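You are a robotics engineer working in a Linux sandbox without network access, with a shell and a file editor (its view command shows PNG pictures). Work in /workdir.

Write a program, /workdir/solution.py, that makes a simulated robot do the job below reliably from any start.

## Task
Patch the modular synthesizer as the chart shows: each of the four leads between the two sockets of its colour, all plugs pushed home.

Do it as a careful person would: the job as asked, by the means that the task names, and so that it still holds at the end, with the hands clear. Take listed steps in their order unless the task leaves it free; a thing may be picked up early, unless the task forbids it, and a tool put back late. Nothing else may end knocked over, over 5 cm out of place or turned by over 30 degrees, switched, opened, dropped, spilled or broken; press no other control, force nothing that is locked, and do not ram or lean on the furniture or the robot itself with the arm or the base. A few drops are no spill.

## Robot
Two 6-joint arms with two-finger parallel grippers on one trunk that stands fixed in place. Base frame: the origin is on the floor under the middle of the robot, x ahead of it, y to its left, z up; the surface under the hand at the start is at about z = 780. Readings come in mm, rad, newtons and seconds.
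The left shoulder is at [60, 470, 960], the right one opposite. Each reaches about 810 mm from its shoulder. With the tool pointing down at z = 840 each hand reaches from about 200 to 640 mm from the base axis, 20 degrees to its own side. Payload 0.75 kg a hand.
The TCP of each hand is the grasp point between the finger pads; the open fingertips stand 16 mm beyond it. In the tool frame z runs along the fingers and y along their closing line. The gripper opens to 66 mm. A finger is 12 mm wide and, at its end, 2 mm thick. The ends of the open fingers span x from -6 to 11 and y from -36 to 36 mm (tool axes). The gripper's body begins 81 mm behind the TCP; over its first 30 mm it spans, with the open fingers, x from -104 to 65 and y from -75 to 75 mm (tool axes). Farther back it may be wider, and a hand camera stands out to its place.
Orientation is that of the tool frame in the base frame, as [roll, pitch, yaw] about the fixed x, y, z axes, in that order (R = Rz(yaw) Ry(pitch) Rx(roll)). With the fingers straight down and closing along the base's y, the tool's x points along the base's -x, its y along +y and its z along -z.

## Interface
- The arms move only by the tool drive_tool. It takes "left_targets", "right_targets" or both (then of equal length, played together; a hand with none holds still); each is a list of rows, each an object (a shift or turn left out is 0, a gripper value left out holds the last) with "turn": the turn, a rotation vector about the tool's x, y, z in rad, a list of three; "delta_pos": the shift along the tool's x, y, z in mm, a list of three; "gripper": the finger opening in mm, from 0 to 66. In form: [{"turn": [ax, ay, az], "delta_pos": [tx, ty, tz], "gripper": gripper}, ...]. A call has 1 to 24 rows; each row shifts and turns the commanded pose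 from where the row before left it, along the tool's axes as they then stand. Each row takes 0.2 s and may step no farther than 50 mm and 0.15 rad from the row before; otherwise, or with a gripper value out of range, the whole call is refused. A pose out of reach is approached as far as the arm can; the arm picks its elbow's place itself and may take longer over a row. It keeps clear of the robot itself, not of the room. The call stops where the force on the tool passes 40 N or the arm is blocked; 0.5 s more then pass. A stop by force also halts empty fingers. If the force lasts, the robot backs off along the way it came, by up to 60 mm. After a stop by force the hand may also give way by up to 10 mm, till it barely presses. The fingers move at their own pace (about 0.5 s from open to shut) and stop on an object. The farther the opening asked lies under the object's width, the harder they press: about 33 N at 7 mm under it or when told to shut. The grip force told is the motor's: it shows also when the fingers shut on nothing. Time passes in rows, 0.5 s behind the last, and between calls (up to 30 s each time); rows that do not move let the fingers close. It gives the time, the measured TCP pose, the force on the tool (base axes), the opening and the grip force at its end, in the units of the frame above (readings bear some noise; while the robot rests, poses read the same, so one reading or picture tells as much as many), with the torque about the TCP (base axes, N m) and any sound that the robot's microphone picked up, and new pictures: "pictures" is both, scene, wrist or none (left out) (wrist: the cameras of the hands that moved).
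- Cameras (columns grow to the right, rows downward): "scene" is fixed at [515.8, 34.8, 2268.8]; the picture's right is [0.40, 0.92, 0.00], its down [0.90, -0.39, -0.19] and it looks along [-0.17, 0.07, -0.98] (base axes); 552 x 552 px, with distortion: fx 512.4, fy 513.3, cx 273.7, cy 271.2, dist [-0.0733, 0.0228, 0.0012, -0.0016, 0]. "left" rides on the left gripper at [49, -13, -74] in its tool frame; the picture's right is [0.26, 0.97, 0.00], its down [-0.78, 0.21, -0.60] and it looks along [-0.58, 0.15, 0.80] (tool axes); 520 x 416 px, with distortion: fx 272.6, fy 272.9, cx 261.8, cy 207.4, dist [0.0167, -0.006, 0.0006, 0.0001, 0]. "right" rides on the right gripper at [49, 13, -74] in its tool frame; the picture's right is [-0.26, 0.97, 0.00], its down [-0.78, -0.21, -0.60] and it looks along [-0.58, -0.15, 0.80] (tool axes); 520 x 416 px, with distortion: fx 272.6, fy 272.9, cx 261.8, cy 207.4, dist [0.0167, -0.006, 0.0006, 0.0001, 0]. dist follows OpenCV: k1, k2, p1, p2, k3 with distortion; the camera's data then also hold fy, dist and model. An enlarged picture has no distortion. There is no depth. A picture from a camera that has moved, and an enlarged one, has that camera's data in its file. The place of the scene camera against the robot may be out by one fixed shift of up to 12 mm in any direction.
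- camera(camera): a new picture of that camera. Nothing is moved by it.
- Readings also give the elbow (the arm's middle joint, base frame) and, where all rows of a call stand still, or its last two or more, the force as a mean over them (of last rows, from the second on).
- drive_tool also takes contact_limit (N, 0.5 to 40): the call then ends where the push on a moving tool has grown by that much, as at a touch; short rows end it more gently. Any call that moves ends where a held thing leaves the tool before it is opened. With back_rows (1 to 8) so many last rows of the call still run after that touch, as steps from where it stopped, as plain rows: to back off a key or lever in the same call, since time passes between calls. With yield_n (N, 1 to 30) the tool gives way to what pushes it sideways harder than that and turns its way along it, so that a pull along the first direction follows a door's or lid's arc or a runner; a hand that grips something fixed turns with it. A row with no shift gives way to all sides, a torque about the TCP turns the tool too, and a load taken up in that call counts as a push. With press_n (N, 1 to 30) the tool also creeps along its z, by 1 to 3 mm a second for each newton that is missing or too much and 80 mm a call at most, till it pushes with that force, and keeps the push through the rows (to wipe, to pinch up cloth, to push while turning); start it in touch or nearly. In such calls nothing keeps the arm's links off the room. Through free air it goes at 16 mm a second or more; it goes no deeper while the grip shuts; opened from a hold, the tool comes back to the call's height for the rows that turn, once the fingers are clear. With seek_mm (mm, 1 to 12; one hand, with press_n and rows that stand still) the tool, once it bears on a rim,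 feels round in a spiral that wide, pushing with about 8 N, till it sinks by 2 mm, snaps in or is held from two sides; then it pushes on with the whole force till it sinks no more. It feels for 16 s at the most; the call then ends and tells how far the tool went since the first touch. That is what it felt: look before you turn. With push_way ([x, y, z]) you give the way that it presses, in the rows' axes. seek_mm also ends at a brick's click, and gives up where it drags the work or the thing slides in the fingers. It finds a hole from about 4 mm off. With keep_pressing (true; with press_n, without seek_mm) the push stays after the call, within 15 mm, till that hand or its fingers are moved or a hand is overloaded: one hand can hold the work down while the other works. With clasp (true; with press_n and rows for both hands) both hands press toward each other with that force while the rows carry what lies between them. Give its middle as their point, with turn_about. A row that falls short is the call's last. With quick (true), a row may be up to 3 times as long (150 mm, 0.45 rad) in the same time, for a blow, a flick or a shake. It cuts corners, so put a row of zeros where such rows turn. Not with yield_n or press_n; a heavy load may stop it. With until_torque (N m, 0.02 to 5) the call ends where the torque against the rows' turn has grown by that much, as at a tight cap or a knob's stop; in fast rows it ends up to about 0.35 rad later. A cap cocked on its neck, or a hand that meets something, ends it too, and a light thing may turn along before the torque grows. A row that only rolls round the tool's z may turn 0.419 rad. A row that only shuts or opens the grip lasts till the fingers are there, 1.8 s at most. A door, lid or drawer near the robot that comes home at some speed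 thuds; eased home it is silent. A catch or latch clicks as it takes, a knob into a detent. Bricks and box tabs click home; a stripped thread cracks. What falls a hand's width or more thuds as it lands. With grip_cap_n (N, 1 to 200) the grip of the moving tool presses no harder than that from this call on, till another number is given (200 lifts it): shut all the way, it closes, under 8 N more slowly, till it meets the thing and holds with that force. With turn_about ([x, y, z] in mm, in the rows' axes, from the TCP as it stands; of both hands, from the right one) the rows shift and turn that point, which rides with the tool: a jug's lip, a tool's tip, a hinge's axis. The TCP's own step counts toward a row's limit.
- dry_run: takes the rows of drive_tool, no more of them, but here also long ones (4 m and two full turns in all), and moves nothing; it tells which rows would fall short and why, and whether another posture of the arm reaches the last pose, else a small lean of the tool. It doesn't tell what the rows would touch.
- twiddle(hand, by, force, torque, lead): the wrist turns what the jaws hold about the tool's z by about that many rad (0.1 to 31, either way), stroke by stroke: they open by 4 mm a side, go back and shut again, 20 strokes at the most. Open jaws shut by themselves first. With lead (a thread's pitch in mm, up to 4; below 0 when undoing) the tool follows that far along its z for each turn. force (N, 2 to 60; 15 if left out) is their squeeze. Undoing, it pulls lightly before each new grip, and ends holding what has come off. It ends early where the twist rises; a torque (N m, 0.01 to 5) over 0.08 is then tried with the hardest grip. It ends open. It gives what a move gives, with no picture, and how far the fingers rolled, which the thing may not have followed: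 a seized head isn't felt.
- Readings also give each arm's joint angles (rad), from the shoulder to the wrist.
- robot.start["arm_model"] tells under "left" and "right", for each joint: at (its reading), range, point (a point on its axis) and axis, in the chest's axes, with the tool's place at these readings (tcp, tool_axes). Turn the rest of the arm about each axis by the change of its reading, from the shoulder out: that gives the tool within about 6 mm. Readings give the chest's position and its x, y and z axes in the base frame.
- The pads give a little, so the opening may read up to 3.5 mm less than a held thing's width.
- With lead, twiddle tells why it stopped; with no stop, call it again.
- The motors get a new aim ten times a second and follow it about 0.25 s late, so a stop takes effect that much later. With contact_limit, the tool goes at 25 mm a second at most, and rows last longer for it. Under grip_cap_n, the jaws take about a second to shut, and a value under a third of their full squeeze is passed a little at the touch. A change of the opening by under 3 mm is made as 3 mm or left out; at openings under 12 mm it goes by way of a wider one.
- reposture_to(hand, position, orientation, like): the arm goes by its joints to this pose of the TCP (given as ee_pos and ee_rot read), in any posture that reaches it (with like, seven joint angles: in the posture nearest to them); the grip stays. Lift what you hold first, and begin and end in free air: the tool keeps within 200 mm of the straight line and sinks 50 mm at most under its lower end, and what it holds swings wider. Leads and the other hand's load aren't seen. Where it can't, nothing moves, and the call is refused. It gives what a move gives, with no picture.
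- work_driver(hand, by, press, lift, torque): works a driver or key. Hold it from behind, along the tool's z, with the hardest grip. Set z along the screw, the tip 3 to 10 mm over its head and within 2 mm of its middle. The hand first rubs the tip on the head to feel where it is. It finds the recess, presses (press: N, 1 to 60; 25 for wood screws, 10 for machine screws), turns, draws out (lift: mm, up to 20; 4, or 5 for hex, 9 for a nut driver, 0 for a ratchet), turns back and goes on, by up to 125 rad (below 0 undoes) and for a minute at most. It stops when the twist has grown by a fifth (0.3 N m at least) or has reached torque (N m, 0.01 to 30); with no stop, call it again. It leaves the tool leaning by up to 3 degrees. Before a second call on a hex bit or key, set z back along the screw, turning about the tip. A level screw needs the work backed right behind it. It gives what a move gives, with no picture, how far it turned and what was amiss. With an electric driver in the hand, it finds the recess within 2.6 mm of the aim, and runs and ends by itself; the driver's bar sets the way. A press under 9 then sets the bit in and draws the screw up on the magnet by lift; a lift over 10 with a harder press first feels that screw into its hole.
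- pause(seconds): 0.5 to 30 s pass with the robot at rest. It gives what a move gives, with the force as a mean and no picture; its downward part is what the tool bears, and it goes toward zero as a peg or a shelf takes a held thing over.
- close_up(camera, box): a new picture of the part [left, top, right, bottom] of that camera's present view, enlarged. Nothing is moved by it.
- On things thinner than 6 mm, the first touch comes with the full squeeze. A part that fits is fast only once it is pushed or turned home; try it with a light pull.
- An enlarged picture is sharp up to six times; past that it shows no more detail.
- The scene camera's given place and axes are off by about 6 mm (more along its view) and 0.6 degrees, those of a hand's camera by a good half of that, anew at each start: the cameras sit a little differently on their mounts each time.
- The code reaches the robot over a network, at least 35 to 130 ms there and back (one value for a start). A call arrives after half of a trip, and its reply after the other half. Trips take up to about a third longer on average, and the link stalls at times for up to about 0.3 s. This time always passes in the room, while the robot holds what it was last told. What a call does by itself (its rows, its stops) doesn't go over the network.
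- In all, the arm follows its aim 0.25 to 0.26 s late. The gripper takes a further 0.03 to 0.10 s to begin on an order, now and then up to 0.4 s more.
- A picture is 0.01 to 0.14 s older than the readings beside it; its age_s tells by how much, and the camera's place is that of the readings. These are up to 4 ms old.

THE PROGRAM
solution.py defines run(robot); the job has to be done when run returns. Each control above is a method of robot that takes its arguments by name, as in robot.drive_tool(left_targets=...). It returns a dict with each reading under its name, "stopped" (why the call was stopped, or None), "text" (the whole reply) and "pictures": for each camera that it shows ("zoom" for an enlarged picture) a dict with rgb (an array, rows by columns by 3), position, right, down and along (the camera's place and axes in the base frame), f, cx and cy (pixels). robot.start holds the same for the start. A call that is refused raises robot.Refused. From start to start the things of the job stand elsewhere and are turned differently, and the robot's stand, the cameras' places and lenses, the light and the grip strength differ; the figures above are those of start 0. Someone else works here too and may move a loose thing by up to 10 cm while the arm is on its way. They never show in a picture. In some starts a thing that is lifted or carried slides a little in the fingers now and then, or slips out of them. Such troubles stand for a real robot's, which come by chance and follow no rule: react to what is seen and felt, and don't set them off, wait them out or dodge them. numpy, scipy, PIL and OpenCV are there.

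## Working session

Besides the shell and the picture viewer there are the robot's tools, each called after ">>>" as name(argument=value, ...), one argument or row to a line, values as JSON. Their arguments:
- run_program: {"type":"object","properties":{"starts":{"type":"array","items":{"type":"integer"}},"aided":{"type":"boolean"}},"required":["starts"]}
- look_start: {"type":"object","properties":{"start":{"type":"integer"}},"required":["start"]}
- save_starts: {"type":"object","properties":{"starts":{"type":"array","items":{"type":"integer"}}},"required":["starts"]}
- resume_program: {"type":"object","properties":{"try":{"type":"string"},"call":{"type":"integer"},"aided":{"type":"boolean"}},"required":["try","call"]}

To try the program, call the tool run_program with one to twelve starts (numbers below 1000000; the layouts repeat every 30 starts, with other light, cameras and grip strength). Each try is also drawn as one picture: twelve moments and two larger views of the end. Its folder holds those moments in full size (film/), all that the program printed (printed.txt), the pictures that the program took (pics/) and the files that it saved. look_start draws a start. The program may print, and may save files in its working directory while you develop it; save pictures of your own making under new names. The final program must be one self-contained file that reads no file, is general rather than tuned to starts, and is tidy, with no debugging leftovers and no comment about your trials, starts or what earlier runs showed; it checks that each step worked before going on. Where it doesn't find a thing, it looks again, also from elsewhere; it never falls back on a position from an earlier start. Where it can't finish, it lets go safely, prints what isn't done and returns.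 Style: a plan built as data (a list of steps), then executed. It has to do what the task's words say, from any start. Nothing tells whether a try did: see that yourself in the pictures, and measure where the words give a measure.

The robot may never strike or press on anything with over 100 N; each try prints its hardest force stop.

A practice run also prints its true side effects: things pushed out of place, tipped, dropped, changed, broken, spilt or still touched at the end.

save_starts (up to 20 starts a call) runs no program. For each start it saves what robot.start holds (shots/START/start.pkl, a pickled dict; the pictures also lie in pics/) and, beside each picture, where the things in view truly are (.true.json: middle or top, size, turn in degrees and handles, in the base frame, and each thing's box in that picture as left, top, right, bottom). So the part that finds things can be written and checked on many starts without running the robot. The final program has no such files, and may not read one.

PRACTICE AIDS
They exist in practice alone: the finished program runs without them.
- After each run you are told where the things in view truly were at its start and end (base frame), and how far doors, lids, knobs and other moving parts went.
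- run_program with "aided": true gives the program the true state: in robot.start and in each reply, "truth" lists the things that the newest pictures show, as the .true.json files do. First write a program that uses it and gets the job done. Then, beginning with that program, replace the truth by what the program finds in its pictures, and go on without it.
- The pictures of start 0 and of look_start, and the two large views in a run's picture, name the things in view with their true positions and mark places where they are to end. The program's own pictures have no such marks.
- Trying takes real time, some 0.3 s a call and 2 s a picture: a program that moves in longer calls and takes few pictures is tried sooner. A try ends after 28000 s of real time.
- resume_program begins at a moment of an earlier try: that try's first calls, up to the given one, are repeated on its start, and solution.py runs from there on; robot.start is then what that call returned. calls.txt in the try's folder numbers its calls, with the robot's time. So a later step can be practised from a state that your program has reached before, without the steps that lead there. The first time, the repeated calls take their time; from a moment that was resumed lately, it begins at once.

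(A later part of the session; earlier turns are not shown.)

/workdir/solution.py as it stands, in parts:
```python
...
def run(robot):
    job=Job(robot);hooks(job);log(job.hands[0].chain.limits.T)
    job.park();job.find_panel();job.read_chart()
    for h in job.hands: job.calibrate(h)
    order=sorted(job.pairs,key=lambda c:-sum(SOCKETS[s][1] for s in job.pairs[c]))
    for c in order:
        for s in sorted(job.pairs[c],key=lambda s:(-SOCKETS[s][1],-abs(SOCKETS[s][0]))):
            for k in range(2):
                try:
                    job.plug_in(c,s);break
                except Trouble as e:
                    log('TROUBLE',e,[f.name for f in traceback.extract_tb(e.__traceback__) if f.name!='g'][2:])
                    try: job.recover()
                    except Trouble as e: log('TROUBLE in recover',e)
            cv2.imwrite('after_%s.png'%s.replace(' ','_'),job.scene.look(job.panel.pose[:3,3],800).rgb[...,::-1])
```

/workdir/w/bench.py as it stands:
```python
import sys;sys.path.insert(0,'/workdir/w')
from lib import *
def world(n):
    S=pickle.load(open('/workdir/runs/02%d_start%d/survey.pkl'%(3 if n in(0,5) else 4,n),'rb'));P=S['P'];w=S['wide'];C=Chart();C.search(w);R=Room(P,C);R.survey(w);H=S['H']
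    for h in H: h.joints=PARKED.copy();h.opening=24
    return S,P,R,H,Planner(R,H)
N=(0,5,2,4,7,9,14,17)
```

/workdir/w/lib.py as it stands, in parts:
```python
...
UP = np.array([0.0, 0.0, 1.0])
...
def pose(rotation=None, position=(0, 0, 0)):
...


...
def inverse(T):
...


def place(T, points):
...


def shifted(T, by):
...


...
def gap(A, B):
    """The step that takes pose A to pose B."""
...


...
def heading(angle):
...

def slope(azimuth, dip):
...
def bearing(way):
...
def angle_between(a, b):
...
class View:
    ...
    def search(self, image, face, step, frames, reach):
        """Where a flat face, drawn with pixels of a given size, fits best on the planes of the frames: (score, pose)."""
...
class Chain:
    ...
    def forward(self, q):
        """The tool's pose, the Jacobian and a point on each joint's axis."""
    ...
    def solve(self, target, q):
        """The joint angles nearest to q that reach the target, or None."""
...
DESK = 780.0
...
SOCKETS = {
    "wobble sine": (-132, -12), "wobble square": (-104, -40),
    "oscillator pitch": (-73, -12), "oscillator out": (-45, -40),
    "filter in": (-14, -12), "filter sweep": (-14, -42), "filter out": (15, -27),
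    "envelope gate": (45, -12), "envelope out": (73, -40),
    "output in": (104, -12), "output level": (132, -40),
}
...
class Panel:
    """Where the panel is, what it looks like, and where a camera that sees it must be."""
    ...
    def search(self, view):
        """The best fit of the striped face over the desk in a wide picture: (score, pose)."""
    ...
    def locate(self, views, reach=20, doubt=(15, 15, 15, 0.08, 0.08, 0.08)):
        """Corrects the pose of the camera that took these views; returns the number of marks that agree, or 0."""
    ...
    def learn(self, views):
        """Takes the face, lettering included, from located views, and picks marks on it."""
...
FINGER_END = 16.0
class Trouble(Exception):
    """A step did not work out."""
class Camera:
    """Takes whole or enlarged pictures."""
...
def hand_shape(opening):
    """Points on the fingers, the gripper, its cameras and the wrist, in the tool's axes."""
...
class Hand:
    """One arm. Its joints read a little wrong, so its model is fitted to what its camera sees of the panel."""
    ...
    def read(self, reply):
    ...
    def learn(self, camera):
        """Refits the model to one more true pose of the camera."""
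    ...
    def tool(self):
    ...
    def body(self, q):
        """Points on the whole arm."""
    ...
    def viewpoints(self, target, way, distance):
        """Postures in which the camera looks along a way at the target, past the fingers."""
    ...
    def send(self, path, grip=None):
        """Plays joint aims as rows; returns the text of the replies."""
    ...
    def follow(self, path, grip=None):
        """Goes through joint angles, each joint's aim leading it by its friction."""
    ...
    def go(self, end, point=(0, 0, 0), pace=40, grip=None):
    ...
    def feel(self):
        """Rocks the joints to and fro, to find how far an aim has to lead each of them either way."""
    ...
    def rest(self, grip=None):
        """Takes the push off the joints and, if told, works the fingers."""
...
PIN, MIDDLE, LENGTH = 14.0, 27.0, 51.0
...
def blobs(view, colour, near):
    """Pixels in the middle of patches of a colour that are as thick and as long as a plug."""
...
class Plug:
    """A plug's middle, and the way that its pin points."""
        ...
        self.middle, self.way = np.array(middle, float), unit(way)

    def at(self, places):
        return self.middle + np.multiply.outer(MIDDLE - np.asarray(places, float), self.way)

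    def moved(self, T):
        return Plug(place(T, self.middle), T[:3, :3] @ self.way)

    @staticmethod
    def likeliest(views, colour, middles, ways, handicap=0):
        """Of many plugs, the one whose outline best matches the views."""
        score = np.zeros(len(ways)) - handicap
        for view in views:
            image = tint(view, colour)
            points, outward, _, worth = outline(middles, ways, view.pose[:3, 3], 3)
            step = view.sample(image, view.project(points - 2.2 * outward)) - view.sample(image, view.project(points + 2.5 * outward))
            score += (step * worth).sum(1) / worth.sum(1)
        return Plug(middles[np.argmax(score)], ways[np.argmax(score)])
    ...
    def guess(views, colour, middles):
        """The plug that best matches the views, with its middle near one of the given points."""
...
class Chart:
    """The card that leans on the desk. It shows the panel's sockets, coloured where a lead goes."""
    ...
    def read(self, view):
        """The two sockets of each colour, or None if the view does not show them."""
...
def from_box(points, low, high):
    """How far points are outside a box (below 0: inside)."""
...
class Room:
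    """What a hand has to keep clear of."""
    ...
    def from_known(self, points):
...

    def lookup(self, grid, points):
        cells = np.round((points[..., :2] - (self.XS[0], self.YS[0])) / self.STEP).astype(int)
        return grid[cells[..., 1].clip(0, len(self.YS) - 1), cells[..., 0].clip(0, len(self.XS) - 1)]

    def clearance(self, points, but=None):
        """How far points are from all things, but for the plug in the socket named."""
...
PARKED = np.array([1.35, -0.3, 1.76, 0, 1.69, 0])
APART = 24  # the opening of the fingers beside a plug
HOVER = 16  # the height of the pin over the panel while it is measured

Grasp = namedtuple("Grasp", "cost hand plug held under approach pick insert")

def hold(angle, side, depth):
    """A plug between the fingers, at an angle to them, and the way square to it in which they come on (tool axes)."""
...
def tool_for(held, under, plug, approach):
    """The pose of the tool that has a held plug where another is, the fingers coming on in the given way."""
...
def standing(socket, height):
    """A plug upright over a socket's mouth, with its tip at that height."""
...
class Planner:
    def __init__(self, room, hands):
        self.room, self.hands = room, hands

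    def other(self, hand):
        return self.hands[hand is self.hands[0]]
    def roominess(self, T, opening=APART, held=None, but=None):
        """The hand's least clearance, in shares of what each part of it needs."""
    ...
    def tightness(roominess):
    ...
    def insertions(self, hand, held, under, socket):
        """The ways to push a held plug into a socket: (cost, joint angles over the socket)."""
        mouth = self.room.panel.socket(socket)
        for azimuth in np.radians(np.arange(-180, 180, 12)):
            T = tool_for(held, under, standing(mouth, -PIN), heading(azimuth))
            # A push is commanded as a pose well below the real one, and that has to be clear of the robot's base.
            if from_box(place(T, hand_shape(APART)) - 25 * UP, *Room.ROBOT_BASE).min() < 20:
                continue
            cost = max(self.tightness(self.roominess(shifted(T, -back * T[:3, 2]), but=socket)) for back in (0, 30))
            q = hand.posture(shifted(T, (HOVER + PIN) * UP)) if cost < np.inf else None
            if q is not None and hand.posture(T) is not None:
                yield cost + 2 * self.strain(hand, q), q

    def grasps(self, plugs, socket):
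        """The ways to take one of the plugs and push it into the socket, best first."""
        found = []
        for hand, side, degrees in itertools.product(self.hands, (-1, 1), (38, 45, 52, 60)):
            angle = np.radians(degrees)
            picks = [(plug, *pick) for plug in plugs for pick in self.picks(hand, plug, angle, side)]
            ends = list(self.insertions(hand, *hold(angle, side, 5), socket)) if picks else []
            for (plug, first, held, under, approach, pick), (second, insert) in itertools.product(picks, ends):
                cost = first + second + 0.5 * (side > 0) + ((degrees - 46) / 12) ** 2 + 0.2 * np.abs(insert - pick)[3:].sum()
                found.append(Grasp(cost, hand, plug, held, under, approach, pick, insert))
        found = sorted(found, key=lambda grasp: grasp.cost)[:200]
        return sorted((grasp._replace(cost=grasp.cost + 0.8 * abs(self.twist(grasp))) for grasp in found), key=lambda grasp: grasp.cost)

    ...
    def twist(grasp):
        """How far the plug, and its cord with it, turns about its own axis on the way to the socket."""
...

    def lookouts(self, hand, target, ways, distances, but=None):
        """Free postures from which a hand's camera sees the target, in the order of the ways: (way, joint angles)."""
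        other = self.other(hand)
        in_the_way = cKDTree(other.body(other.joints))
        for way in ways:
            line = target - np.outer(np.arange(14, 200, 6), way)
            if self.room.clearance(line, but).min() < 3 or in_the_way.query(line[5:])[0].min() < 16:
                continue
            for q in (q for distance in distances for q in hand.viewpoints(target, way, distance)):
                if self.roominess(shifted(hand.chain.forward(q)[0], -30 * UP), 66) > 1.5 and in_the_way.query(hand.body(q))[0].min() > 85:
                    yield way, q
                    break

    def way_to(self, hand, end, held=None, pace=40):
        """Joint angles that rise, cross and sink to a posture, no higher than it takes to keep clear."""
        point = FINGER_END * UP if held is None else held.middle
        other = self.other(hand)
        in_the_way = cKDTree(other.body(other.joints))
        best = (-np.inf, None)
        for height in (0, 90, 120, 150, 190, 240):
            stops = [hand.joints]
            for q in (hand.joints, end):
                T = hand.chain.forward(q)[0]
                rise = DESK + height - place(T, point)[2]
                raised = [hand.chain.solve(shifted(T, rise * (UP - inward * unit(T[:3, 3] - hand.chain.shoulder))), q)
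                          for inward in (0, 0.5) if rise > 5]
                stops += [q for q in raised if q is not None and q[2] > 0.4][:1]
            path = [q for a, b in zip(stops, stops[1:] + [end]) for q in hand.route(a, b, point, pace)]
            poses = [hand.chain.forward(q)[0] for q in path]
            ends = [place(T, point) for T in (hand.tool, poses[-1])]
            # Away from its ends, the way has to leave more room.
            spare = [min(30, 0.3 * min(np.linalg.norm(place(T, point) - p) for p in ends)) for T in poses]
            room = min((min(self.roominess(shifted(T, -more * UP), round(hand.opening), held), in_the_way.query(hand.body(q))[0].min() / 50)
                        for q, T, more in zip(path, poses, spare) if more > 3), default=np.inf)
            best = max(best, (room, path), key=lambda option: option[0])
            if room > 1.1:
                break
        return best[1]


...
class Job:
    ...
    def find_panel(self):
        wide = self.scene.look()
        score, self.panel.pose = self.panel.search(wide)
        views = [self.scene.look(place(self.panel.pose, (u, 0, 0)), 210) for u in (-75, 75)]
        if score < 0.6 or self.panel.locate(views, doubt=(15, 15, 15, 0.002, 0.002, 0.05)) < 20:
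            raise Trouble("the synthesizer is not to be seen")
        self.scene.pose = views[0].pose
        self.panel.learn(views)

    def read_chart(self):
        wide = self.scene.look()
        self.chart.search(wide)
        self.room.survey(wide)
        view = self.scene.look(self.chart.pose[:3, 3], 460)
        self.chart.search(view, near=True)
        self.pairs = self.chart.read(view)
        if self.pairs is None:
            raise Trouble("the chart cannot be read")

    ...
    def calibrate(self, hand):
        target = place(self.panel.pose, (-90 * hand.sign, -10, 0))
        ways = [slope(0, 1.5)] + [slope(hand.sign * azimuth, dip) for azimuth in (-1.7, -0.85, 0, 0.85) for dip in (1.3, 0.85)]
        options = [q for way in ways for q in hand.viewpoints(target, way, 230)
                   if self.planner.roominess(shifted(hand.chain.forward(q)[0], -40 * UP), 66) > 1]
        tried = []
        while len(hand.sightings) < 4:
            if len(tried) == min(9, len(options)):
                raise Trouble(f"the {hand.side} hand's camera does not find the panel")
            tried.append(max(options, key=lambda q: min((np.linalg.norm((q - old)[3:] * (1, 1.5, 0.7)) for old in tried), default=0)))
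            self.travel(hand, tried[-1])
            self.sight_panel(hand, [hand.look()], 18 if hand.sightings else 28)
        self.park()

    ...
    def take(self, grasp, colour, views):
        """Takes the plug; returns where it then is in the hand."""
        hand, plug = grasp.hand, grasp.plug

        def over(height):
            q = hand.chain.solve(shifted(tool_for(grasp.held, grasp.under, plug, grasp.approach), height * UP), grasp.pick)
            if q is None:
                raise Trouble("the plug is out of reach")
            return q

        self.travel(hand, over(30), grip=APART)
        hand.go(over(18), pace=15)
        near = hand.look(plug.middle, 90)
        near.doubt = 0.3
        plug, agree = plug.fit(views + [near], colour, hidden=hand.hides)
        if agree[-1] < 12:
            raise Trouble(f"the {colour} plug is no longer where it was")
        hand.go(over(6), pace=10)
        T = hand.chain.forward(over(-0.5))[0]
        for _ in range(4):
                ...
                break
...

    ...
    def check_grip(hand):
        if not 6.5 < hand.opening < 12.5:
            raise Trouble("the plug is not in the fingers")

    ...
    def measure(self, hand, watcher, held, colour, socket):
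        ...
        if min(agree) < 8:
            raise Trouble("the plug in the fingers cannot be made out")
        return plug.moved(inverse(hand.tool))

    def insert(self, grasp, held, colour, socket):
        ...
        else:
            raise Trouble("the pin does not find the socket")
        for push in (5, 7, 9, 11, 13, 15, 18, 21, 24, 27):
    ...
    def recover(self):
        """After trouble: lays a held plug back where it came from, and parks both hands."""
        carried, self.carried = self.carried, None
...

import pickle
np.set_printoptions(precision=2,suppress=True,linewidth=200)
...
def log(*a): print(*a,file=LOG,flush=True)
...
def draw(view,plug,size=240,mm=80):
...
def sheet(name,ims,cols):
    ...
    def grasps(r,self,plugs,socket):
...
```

View /workdir/w/m0.png

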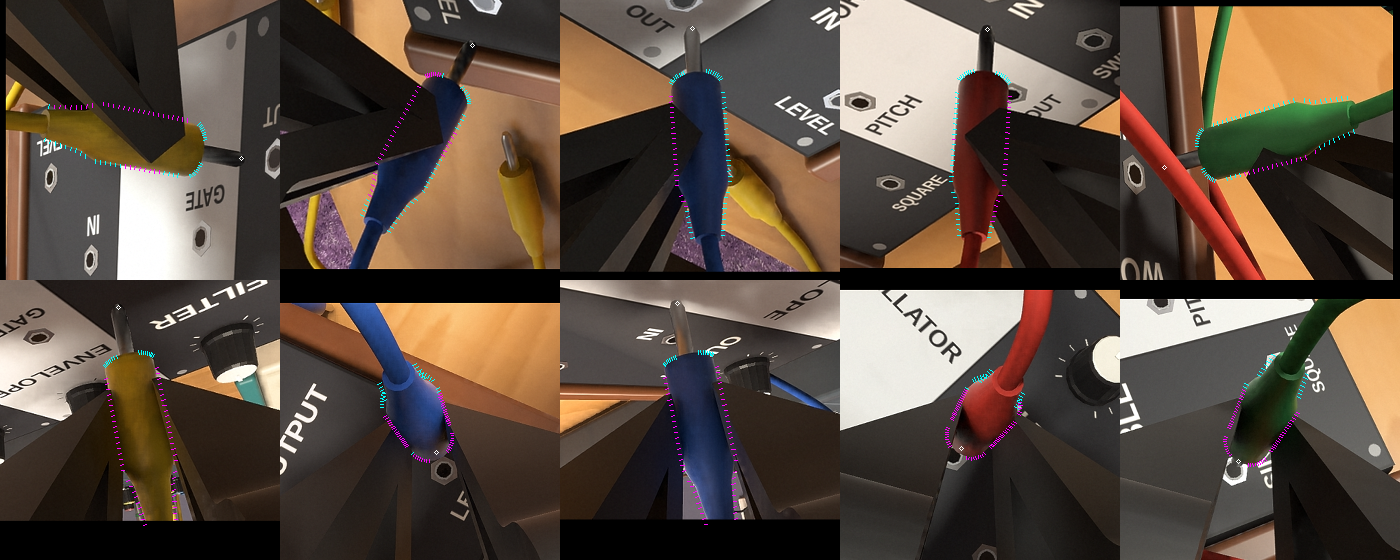

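```bash
cd /workdir; python - <<'E'
p='/workdir/src/f_plan.py';s=open(p).read()
s=s.replace("""APART = 24  # the opening of the fingers beside a plug
""","""APART, LOOSE = 24, 17  # the opening of the fingers before they take a plug, and when they let go of it
""")
s=s.replace('''"cost hand plug held under approach pick insert")''','''"cost hand plug held under approach pick insert posts")''')
s=s.replace("""        self.room, self.hands = room, hands
""","""        self.room, self.hands = room, hands
        self.random = np.random.default_rng(0)
""")
s=s.replace("cost = max(self.tightness(self.roominess(shifted(T, -back * T[:3, 2]), but=socket)) for back in (0, 30))","cost = max(self.tightness(self.roominess(shifted(T, -back * T[:3, 2]), LOOSE, but=socket)) for back in (0, 30))")
a=s.index("    def grasps(self");b=s.index("    @staticmethod\n    def twist")
s=s[:a]+'''    def grasp(self, plugs, socket, whim=0):
        """The best way to take one of the plugs and push it into the socket, or None. Whim makes the choice vary."""
        found = []
        for hand, side, degrees in itertools.product(self.hands, (-1, 1), (30, 38, 45, 52, 60, 70)):
            angle = np.radians(degrees)
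            picks = [(plug, *pick) for plug in plugs for pick in self.picks(hand, plug, angle, side)]
            picks = sorted(picks, key=lambda pick: pick[1])[:8]
            ends = self.insertions(hand, *hold(angle, side, 5), socket) if picks else []
            ends = [(cost + whim * self.random.random(), q) for cost, q in ends]
            bias = ((degrees - 46) / 16) ** 2 + whim * self.random.random()
            for (plug, first, held, under, approach, pick), (second, insert) in itertools.product(picks, ends):
                cost = first + second + bias + 0.2 * np.abs(insert - pick)[3:].sum()
                found.append(Grasp(cost, hand, plug, held, under, approach, pick, insert, None))
        found = sorted(found, key=lambda grasp: grasp.cost)[:300]
        found = [grasp._replace(cost=grasp.cost + 0.5 * abs(self.twist(grasp))) for grasp in found]
        target, posts, best = self.room.panel.socket(socket) + (HOVER + 8) * UP, {}, None
        for grasp in sorted(found, key=lambda grasp: grasp.cost):
            if best is not None and grasp.cost > best.cost:
                break
            watcher = self.other(grasp.hand)
            if watcher not in posts:
                ways = [slope(azimuth, dip) for azimuth in np.radians(range(0, 360, 15)) for dip in (0.45, 0.6, 0.8)]
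                posts[watcher] = list(self.lookouts(watcher, target, ways, (340, 430, 540), socket))
            across = grasp.hand.chain.forward(grasp.insert)[0][:3, 1]
            ranked = sorted((2 * (0.85 - abs(post.way @ across)) + post.distance / 1000, k)
                            for k, post in enumerate(posts[watcher]) if abs(post.way @ across) > 0.35)
            free = self.unhindered([posts[watcher][k] for _, k in ranked], grasp.hand.body(grasp.insert))
            if free:
                cost = grasp.cost + 3 * max(0, 0.65 - abs(free[0].way @ across))
                best = grasp._replace(cost=cost, posts=free) if best is None or cost < best.cost else best
        return best

'''+s[b:]
a=s.index("    def lookouts(self");b=s.index("    def way_to")
s=s[:a]+'''    def lookouts(self, hand, target, ways, distances, but=None):
        """Postures, clear of the cords, from which a hand's camera sees the target; in the order of the ways."""
        for way in ways:
            line = target - np.outer(np.arange(14, 340, 6), way)
            if self.room.clearance(line, but).min() < 3:
                continue
            for distance in distances:
                for q in hand.viewpoints(target, way, distance):
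                    T = hand.chain.forward(q)[0]
                    if self.roominess(shifted(T, -30 * UP), 66) > 1.5 and self.room.from_cords(place(T, hand_shape(66))).min() > 0:
                        yield Post(way, distance, q, line[5:], hand.body(q))
                        break

    @staticmethod
    def unhindered(posts, body):
        """The posts that the other arm's body neither crowds nor blinds."""
        tree = cKDTree(body)
        return [post for post in posts if tree.query(post.line)[0].min() > 16 and tree.query(post.body)[0].min() > 85]

'''+s[b:]
s=s.replace('''insert posts")
''','''insert posts")
Post = namedtuple("Post", "way distance joints line body")
''')
s=s.replace("for height in (0, 90, 120, 150, 190, 240):","for height in (210, 270) if held is None else (0, 90, 120, 150, 190, 240):")
open(p,'w').write(s)

p='/workdir/src/e_room.py';s=open(p).read()
s=s.replace('''    def lookup(self''','''    def from_cords(self, points):
        """How far points are from the space in which the cords arch."""
        return from_box(place(inverse(self.panel.pose), points), (-240, -110, -99), (240, 90, 120))

    def lookup(self''')
open(p,'w').write(s)
E
cat > src/g_job.py <<'E'


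# ---------------------------------------------------------------- the steps of the job

class Job:
    def __init__(self, robot):
        self.hands = [Hand(robot, "left"), Hand(robot, "right")]
        self.scene = Camera(robot, "scene")
        self.panel, self.chart = Panel(), Chart()
        self.room = Room(self.panel, self.chart)
        self.planner = Planner(self.room, self.hands)
        self.pairs = None
        self.carried = None

    def look(self, hand, target=None, width=0, doubt=1.5):
        view = hand.look(target, width)
        view.fingers, view.doubt = [(each.tool, each.opening) for each in self.hands], doubt
        return view

    def travel(self, hand, end, held=None, grip=None, pace=40):
        hand.follow(self.planner.way_to(hand, end, held, pace), grip)

    def park(self, *hands):
        for hand in hands or self.hands:
            if np.abs(hand.joints - PARKED).max() > 0.1:
                if self.room.from_gear is None:
                    hand.go(PARKED)
                else:
                    self.travel(hand, PARKED)

    # -- finding things

    def find_panel(self):
        wide = self.scene.look()
        score, self.panel.pose = self.panel.search(wide)
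        views = [self.scene.look(place(self.panel.pose, (u, 0, 0)), 210) for u in (-75, 75)]
        if score < 0.6 or self.panel.locate(views, doubt=(15, 15, 15, 0.002, 0.002, 0.05)) < 20:
            raise Trouble("the synthesizer is not to be seen")
        self.scene.pose = views[0].pose
        self.panel.learn(views)

    def read_chart(self):
        wide = self.scene.look()
        self.chart.search(wide)
        self.room.survey(wide)
        view = self.scene.look(self.chart.pose[:3, 3], 460)
        self.chart.search(view, near=True)
        self.pairs = self.chart.read(view)
        if self.pairs is None:
            raise Trouble("the chart cannot be read")

    def survey(self):
        """Looks at the desk anew, since things on it may have been moved."""
        self.park()
        wide = self.scene.look()
        for _ in range(2):
            view = self.scene.look(self.panel.pose[:3, 3], 360)
            if self.panel.locate([view], 12, doubt=(15, 15, 0.01, 1e-5, 1e-5, 0.05)) >= 20:
                break
            _, self.panel.pose = self.panel.search(wide)
        else:
            raise Trouble("the synthesizer is not to be seen")
        found = self.scene.pose @ inverse(view.pose) @ self.panel.pose
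        if np.abs(gap(self.panel.pose, found) * (1, 1, 0, 0, 0, 150)).max() > 1:
            self.panel.pose = found
        if self.chart.search(wide, near=True) < 0.7:
            self.chart.search(wide)
        self.room.survey(wide)

    def sight_panel(self, hand, views, reach):
        count = self.panel.locate(views, reach)
        if count >= 15:
            hand.learn(views[0].pose)
        return count >= 15

    def calibrate(self, hand):
        target = place(self.panel.pose, (-90 * hand.sign, -10, 0))
        ways = [slope(0, 1.5)] + [slope(hand.sign * azimuth, dip) for azimuth in (-1.7, -0.85, 0, 0.85) for dip in (1.3, 0.85)]
        options = [q for way in ways for q in hand.viewpoints(target, way, 230)
                   if self.planner.roominess(shifted(hand.chain.forward(q)[0], -40 * UP), 66) > 1]
        tried = []
        while len(hand.sightings) < 4:
            if len(tried) == min(9, len(options)):
                raise Trouble(f"the {hand.side} hand's camera does not find the panel")
            tried.append(max(options, key=lambda q: min((np.linalg.norm((q - old)[3:] * (1, 1.5, 0.7)) for old in tried), default=0)))
            self.travel(hand, tried[-1])
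            self.sight_panel(hand, [hand.look()], 18 if hand.sightings else 28)
        self.park()

    def close_views(self, target, count=2, width=200, dips=(0.95, 1.15), but=None):
        """Views of a place from different sides, one by one, first by the nearer hand."""
        used = []
        for hand in sorted(self.hands, key=lambda hand: np.linalg.norm(target - hand.chain.shoulder)):
            ahead, other = bearing(target - hand.chain.shoulder), self.planner.other(hand)
            ways = [slope(ahead + turn, dip) for dip in dips for turn in (0.7, -0.7, 1.4, -1.4, 0.35, -0.35, 0, 2.2, -2.2)]
            for post in self.planner.lookouts(hand, target, ways, (270, 330, 400), but):
                if all(angle_between(post.way, way) > 0.4 for way in used) and self.planner.unhindered([post], other.body(PARKED)):
                    self.park(other)
                    self.travel(hand, post.joints, grip=50)
                    used.append(post.way)
                    yield hand, self.look(hand, target, width)
                    if len(used) == count:
                        return

    def sightlines(self, view, colour, near):
        """For each patch in a view that looks like a loose plug of the colour, the points where that plug may be."""
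        eye, found = view.pose[:3, 3], []
        for pixel in blobs(view, colour, near):
            ray = view.ray(pixel)
            line = eye + np.outer((DESK + np.arange(3, 130, 1.5) - eye[2]) / ray[2], ray)
            taken = [np.linalg.norm(line - standing(self.panel.socket(socket), -PIN).middle, axis=1).min() < 8
                     for socket, its in self.room.filled.items() if its == colour]
            on_chart = from_box(place(inverse(self.chart.pose), line), (*-self.chart.HALF, 0), (*self.chart.HALF, 0)).min() < 2
            if any(taken) or on_chart or np.linalg.norm(line[0] - self.panel.pose[:3, 3]) > 480:
                continue
            line = line[self.room.from_known(line) > 2]
            if len(line):
                _, (share,) = Plug.guess([view], colour, line[:1]).fit([view], colour)
                found.append((share - 0.3 * (self.room.lookup(self.room.from_gear, line[0]) < 0), line))
        return [line for share, line in sorted(found, key=lambda option: -option[0]) if share > 0.35]

    def overviews(self, colour):
        """Views in which to seek a lead, from above and then from the hands: (view, the place it is aimed at)."""
        side = np.sign(np.mean([SOCKETS[socket][0] for socket in self.pairs[colour]]))
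        spots = [place(self.panel.pose, (u * side, -20, -40)) for u in (220, 0, -220)]
        for spot in spots:
            self.park()
            yield self.scene.look(spot, 480), spot
        for spot in spots:
            for _, view in self.close_views(spot + 50 * UP, 3, 480):
                yield view, spot

    def find_plugs(self, colour):
        """The loose plugs of a colour, those that lie together at a time."""
        tried = []
        for overview, spot in self.overviews(colour):
            lines = self.sightlines(overview, colour, spot)
            for line in lines[:3]:
                if any(np.linalg.norm(line - old, axis=1).min() < 12 for old in tried):
                    continue
                tried.append(line[0])
                near = [other for other in lines if np.linalg.norm(other[0] - line[0]) < 60]
                views = [overview]
                for _, view in self.close_views(line[0] + 10 * UP, 4):
                    views.append(view)
                    fits = [Plug.guess(views, colour, other).fit(views, colour) for other in near] if len(views) > 2 else []
                    plugs = [plug for plug, shares in fits if sum(share > 0.6 for share in shares) >= min(3, 6 - len(views) + 1)]
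                    if plugs:
                        tried += [plug.middle for plug in plugs]
                        yield plugs
                        break
                    if fits and max(max(shares[1:]) for _, shares in fits) < 0.45:
                        break

    # -- taking a plug and pushing it in

    def follow_plug(self, hand, plug, colour):
        """Where a plug under the hand now is: the hand may have shoved its cord."""
        views = [self.look(hand, plug.middle, 120, doubt=0.3)]
        seen, (share,) = plug.fit(views, colour, doubt=(1.5, 0.04))
        if share < 0.6:
            seen = plug.search(views, colour, 0, [(10, 0, 0), (0, 10, 0)], [0.2 * UP, 0.12 * np.cross(UP, plug.way)])
            seen, (share,) = seen.fit(views, colour, doubt=(3, 0.1), ties=[(0, UP, 0.7)])
        if share < 0.45:
            raise Trouble(f"the {colour} plug is no longer where it was")
        return seen

    def take(self, grasp, colour):
        """Takes the plug; returns where it then is in the hand."""
        hand, plug = grasp.hand, grasp.plug

        def over(height):
            T = shifted(tool_for(grasp.held, grasp.under, plug, grasp.approach), height * UP)
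            q = hand.chain.solve(T, grasp.pick)
            if q is None or self.planner.roominess(shifted(T, 5 * UP)) < 0.3:
                raise Trouble(f"the {colour} plug is out of reach")
            return q

        self.park(self.planner.other(hand))
        self.travel(hand, over(35), grip=APART)
        hand.go(over(18), pace=15)
        plug = self.follow_plug(hand, plug, colour)
        hand.go(over(6), pace=10)
        for _ in range(3):
            T = hand.chain.forward(over(-0.5))[0]
            for _ in range(4):
                hand.edge(T, FINGER_END * UP, push=1)
                if np.linalg.norm(gap(hand.tool, T)[:3]) < 1.5:
                    break
            before, plug = plug, self.follow_plug(hand, plug, colour)
            if np.linalg.norm(plug.middle - before.middle) < 2.5:
                break
        hand.send([hand.aims] * 5, grip=0)
        held = plug.moved(inverse(hand.tool))
        held = Plug(held.middle * (1, 0, 1), held.way * (1, 0, 1))
        self.carried = (hand, held, over(25), over(1.5))
        hand.go(over(35), pace=15)
        self.check_grip(hand)
        return held

    @staticmethod
    def check_grip(hand):
        if not 6.5 < hand.opening < 12.5:
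            raise Trouble("the plug is not in the fingers")

    def measure(self, hand, held, colour, socket):
        """Where the held plug is (tool axes), as both hands' cameras see it against the panel, or None."""
        views, mouth = [], self.panel.socket(socket)
        for looking in (self.planner.other(hand), hand):
            target = held.moved(hand.tool).at(PIN)
            pair = [self.look(looking, mouth, 260), self.look(looking, target, 90, doubt=0.15)]
            if not self.sight_panel(looking, pair, 8):
                pair[1].doubt = 1
                if looking is not hand:
                    return None
            views.append(pair[1])
        x, y, z = hand.tool[:3, :3].T
        plug = Plug(held.middle * (1, 0, 1), held.way * (1, 0, 1)).moved(hand.tool)
        between_pads = [(MIDDLE + offset, y, 0.7) for offset in (-50, 50)]
        seen, shares = plug.fit(views, colour, (4, 0.15), between_pads)
        if shares[0] < 0.7:
            seen, shares = plug.search(views, colour, MIDDLE, [4 * x, 4 * z], [0.2 * y]).fit(views, colour, (4, 0.15), between_pads)
        return seen.moved(inverse(hand.tool)) if shares[0] > 0.6 else None

    def watch(self, grasp, held, colour, socket):
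        """Brings the other hand to where it makes out the held plug; returns that plug."""
        used = []
        for post in grasp.posts:
            if len(used) < 3 and all(angle_between(post.way, way) > 0.3 for way in used):
                used.append(post.way)
                self.travel(self.planner.other(grasp.hand), post.joints, grip=60)
                seen = self.measure(grasp.hand, held, colour, socket)
                if seen is not None:
                    return seen
        raise Trouble("the plug in the fingers cannot be made out")

    def insert(self, grasp, held, colour, socket):
        hand, mouth = grasp.hand, self.panel.socket(socket)
        approach = hand.chain.forward(grasp.insert)[0][:3, :3] @ grasp.under

        def at(height, aim=mouth):
            return tool_for(held, grasp.under, standing(aim, height), approach)

        def over(height):
            q = hand.chain.solve(at(height), grasp.insert)
            if q is None or self.planner.roominess(at(-PIN), LOOSE, but=socket) < 0.2:
                raise Trouble("the plug sits badly in the fingers")
            return q

        def tip():
            return place(hand.tool, held.at(0)) - mouth

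        def sinks(aim):
            """Lowers the pin at an aim, and rubs it round where it meets the rim."""
            stalls = 0
            for _ in range(16):
                off, height = np.linalg.norm((mouth + tip() - aim)[:2]), tip()[2]
                if height < -3 or stalls == 2:
                    break
                lower = height - 2.5 if height > 4 or height < -1.5 or off < 0.9 else max(height - 1, 1.5)
                hand.edge(at(lower, aim), held.at(0), push=0 if height > 0.5 else 2 if height > -1.5 else 4)
                stalls = stalls + 1 if height < 0.5 and tip()[2] > height - 0.3 else 0
            for turn in range(7):
                if tip()[2] > -3:
                    hand.edge(at(tip()[2] - 2, aim + 1.8 * heading(turn)), held.at(0), push=2)
            return tip()[2] < -3

        self.travel(hand, over(50), held, pace=30)
        self.check_grip(hand)
        hand.feel()
        hand.go(over(HOVER), held.at(0), pace=10)
        held = self.watch(grasp, held, colour, socket)
        for turn, radius in enumerate((0, 0, 1.6, 1.6, 1.6)):
            hand.go(over(9), held.at(0), pace=10)
            held = self.measure(hand, held, colour, socket) or held
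            if sinks(mouth + radius * heading(2.1 * turn)):
                break
            hand.edge(at(4), held.at(0))
        else:
            raise Trouble("the pin does not find the socket")
        aim = mouth + tip() * (1, 1, 0)
        for push in (5, 7, 9, 11, 13, 15, 18, 21, 24, 27):
            if "snap" in hand.edge(at(tip()[2] - 1, aim), held.at(0), push, gain=1):
                hand.edge(at(tip()[2] - 1, aim), held.at(0), push, gain=1)
                break
        hand.rest()
        hand.rest(grip=LOOSE)
        self.carried = None
        self.room.filled[socket] = colour
        self.withdraw(hand)
        watcher = self.planner.other(hand)
        height = self.height_in(watcher, colour, socket)
        self.park(watcher, hand)
        return height

    def withdraw(self, hand):
        """Draws a hand back the way it points, out from between the cords."""
        for back, pace in ((25, 10), (60, 25)):
            T = shifted(hand.tool, -back * hand.tool[:3, 2])
            q = hand.chain.solve(T, hand.joints)
            if q is not None and self.planner.roominess(T, LOOSE) > 0.4:
                hand.go(q, pace=pace)

    def height_in(self, hand, colour, socket):
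        """How far a plug in the socket is from home, or None if the hand's camera shows none there."""
        home = standing(self.panel.socket(socket), -PIN)
        pair = [self.look(hand, home.at(PIN), 260), self.look(hand, home.middle, 90, doubt=0.2)]
        if not self.panel.locate(pair, 10):
            return None
        upright = [(MIDDLE, way, 0.3) for way in np.eye(3)[:2]]
        plug = Plug.likeliest(pair[1:], colour, home.middle + np.outer(np.arange(13), UP), np.tile(home.way, (13, 1)))
        seen, (share,) = plug.fit(pair[1:], colour, (3, 0.03), upright)
        return seen.middle[2] - home.middle[2] if share > 0.55 else None

    def plug_in(self, colour, socket, attempt):
        self.survey()
        for plugs in self.find_plugs(colour):
            grasp = self.planner.grasp(plugs, socket, whim=attempt)
            if grasp is not None:
                return self.insert(grasp, self.take(grasp, colour), colour, socket)
            raise Trouble(f"no {colour} plug is to be had")
        raise Trouble(f"no {colour} plug is to be seen")

    def recover(self):
        """After trouble: lays a held plug back where it came from, and parks both hands."""
        carried, self.carried = self.carried, None
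        if carried:
            hand, held, above, down = carried
            self.park(self.planner.other(hand))
            if hand.opening > 2:
                hand.go(hand.chain.solve(shifted(hand.tool, 25 * UP), hand.joints), pace=10)
                self.travel(hand, above, held)
                hand.go(down, pace=10)
            hand.rest(grip=APART)
        self.park()
E
cat > w/hooks.py <<'E'

import os,time,traceback
STATE={'n':0,'job':None,'calls':0}
def wrap(cls,name,after=None,before=None):
    f=getattr(cls,name)
    def g(*a,**k):
        if before: before(*a,**k)
        r=f(*a,**k)
        if after: after(r,*a,**k)
        return r
    setattr(cls,name,g)
def uv(job,p): return place(inverse(job.panel.pose),p.middle).round(1),job.panel.pose[:3,:3].T@p.way
def hooks(job):
    STATE['job']=job;os.makedirs('fits',exist_ok=True)
    robot=job.hands[0].robot
    def fit(r,self,views,colour,*a,**k):
        p,ag=r;STATE['n']+=1;n=STATE['n'];who=sys._getframe(2).f_code.co_name
        log('  fit',n,who,colour,*uv(job,p),'moved',p.middle-self.middle,'%.1f deg'%np.degrees(angle_between(p.way,self.way)),np.array(ag))
        sheet('fits/%03d.png'%n,[draw(v,p,240) for v in views],len(views))
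        if min(ag)<.6 and who!='sightlines': pickle.dump((self,views,colour,a,k),open('fits/%03d.pkl'%n,'wb'))
    wrap(Plug,'fit',fit)
    def loc0(self,views,*a,**k): STATE['g']=views[0].pose
    def loc(r,self,views,*a,**k): d=gap(STATE['g'],views[0].pose);log('  locate' if r>=15 else '  NOLOC',r,d[:3],np.degrees(d[3:]))
    wrap(Panel,'locate',loc,loc0)
    wrap(Chart,'search',lambda r,self,*a,**k:log('  locate chart %.2f'%r,self.pose[:3,3]))
    def edge(r,self,T,point,push=0,gain=.8):
        log('   edge F%d'%push,'miss',place(self.tool,point)-place(T,point),'z %.1f'%place(self.tool,point)[2],'rot',gap(T,self.tool)[3:]*1e3,'F',self.force,'SNAP' if 'snap' in r else '',[l for l in r.split('\n') if 'heard' in l and 'snap' not in l] or '')
    wrap(Hand,'edge',edge)
    wrap(Hand,'feel',lambda r,self:log('  feel',r*1e3,'sag',self.sag*1e3))
    def snap(name):
        pickle.dump(job,open(name,'wb'))
    def grasp0(self,plugs,socket,**k): STATE['t']=time.process_time();[log(' FOUND',*uv(job,p)) for p in plugs]
    def grasp(g,self,plugs,socket,**k):
        if not g: log(' NO GRASP');pickle.dump((job,plugs,socket),open('nograsp%03d.pkl'%STATE['n'],'wb'));return
        T=g.hand.chain.forward(g.insert)[0];Tp=g.hand.chain.forward(g.pick)[0]
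        log(' GRASP %.1fs cost %.1f twist %.0f'%(time.process_time()-STATE['t'],g.cost,np.degrees(self.twist(g))),g.hand.side,'plug',[p is g.plug for p in plugs].index(True),'BA'[int(g.held.way[0]>0)]+'%.0f'%np.degrees(np.arccos(g.held.way[2])),'room %.1f'%self.roominess(shifted(Tp,2.5*UP)),'az %.0f'%np.degrees(bearing(T[:3,2])),'q',g.pick,g.insert,'post %.2f %d'%(abs(g.posts[0].way@T[:3,1]),g.posts[0].distance))
    wrap(Planner,'grasp',grasp,grasp0)
    wrap(Job,'take',lambda r,self,g,*a:log('  took',r.middle,r.way,'planned',g.held.middle,'open',g.hand.opening))
    wrap(Job,'measure',lambda r,self,*a,**k:log('  held',*((r.middle,r.way) if r else ('NONE',))))
    wrap(Job,'height_in',lambda r,self,*a,**k:log(' HEIGHT',a[2],r and round(r,2)))
    def step(self,*a): log('STEP',*a,'call',STATE['calls'])
    wrap(Job,'plug_in',before=step)
class Counting:
    def __init__(s,r): s.r=r;s.start=r.start;s.Refused=r.Refused
    def __getattr__(s,n):
        f=getattr(s.r,n)
        def g(**k):
            STATE['calls']+=1;r=f(**k)
            if r.get('stopped') or 'out of reach' in r['text']: log(' STOP call',STATE['calls'],r['text'][:300].split('\nclock')[0].replace('\n',' | '))
            return r
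        return g
E
sed -i 's/^import pickle$/import pickle,sys/' w/dev3.py
cat > w/full.py <<'E'
import sys;sys.path.insert(0,'/workdir/w')
from lib import *
def run(robot):
    job=Job(Counting(robot));hooks(job)
    job.park();job.find_panel();job.read_chart();log('PANEL',job.panel.pose[:3,3])
    for h in job.hands: job.calibrate(h)
    col={s:c for c in job.pairs for s in job.pairs[c]}
    for s in ('filter in','filter sweep','oscillator out','wobble sine','filter out','output in','envelope out','output level'):
        c=col[s]
        for k in range(3):
            try:
                job.plug_in(c,s,k);break
            except Trouble as e:
                log('TROUBLE',e,[f.name for f in traceback.extract_tb(e.__traceback__) if f.name!='g'][2:])
                try: job.recover()
                except Trouble as e: log('TROUBLE in recover',e)
                if 'to be' in str(e): break
        cv2.imwrite('after_%s.png'%s.replace(' ','_'),job.scene.look(job.panel.pose[:3,3],700).rgb[...,::-1])
    print(len(job.room.filled),'filled')
E
sh w/mk.sh; cp w/full.py solution.py
cat > w/t8.py <<'E'
from bench import *
for n in N:
    S,P,R,H,PL=world(n)
    for c,sock,f in (('red','filter in',[]),('green','filter sweep',['filter in']),('yellow','filter out',['filter in','filter sweep']),('blue','envelope out',['filter out','output in'])):
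        R.filled={k:'x' for k in f}
        k=int(c in('yellow','blue'));sv=S['side'][k];plugs=[]
        for px in blobs(sv,c,P.pose[:3,3]-45*UP):
            d=sv.ray(px);e=sv.pose[:3,3];mid=e+np.outer((np.array([785.5,785.6])-e[2])/d[2],d)
            if np.linalg.norm(mid[0]-P.pose[:3,3])>330 or R.lookup(R.from_gear,mid[0])<0: continue
            g=Plug.guess([sv],c,mid);plugs.append(Plug(mid[0],g.way*[1,1,0]))
        t=time.time();g=PL.grasp(plugs[:2],sock)
        if g is None: print(n,c,len(plugs),'NONE');continue
        T=g.hand.chain.forward(g.insert)[0]
        print(n,c,len(plugs),'%.1fs cost %.1f twist %.0f'%(time.time()-t,g.cost,np.degrees(PL.twist(g))),g.hand.side,'BA'[int(g.held.way[0]>0)]+'%.0f'%np.degrees(np.arccos(g.held.way[2])),'az %.0f'%np.degrees(bearing(T[:3,2])),'post %.2f %d of %d'%(abs(g.posts[0].way@T[:3,1]),g.posts[0].distance,len(g.posts)))
E
cd /tmp; python /workdir/w/t8.py
```

```text
0 red 2 2.2s cost 4.3 twist 31 left A60 az 24 post 0.90 340 of 13
0 green 2 2.3s cost 3.9 twist -124 left B45 az -96 post 0.90 340 of 37
0 yellow 2 2.5s cost 4.7 twist -66 right A60 az 12 post 0.90 340 of 9
0 blue 2 2.7s cost 2.4 twist -10 right A60 az -24 post 0.90 340 of 11
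5 red 2 2.3s cost 2.6 twist 87 left B45 az -36 post 0.90 340 of 30
5 green 2 2.4s cost 3.9 twist -129 left B45 az -72 post 0.90 340 of 34
5 yellow 2 3.2s cost 1.9 twist -116 right A52 az 96 post 0.90 340 of 20
5 blue 2 3.1s cost 1.6 twist -74 right A52 az 0 post 0.87 340 of 6
2 red 3 2.7s cost 1.6 twist 75 left B38 az -36 post 0.90 340 of 35
2 green 2 3.0s cost 1.4 twist 71 left B45 az -24 post 0.90 340 of 32
2 yellow 2 3.3s cost 2.0 twist -116 right A52 az 96 post 0.84 340 of 18
2 blue 2 3.2s cost 2.6 twist 136 right B52 az 72 post 0.90 340 of 32
4 red 2 2.5s cost 2.8 twist 1 left A52 az 48 post 0.86 340 of 2
4 green 2 2.8s cost 3.5 twist -28 left B38 az 72 post 0.86 340 of 2
4 yellow 2 3.1s cost 1.5 twist -40 right A52 az 12 post 0.88 340 of 11
4 blue 2 2.7s cost 1.4 twist -14 right A52 az -24 post 0.90 340 of 14
7 red 2 2.6s cost 1.7 twist 75 left B45 az -36 post 0.90 340 of 34
7 green 2 2.8s cost 3.5 twist 87 left A60 az -36 post 0.89 430 of 30
7 yellow 2 3.0s cost 1.9 twist -44 right A52 az 24 post 0.89 340 of 9
7 blue 2 3.3s cost 1.1 twist -3 right A52 az -24 post 0.90 340 of 7
9 red 2 3.0s cost 1.2 twist 16 left A52 az 12 post 0.90 340 of 14
9 green 2 2.6s cost 2.2 twist 126 left A52 az -96 post 0.90 340 of 46
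9 yellow 2 3.2s cost 1.7 twist -58 right A52 az 24 post 0.84 340 of 12
9 blue 2 2.8s cost 1.8 twist 14 right A52 az -48 post 0.86 340 of 3
14 red 2 2.9s cost 1.8 twist 2 left B45 az 24 post 0.90 340 of 13
14 green 2 2.7s cost 1.7 twist 5 left A52 az 24 post 0.90 340 of 13
14 yellow 2 NONE
14 blue 2 3.2s cost 1.2 twist 6 right B45 az -48 post 0.86 340 of 2
17 red 4 NONE
17 green 2 2.3s cost 4.0 twist -122 left B45 az -96 post 0.90 340 of 36
17 yellow 2 2.9s cost 1.9 twist -113 right A52 az 96 post 0.90 340 of 28
17 blue 2 NONE
```

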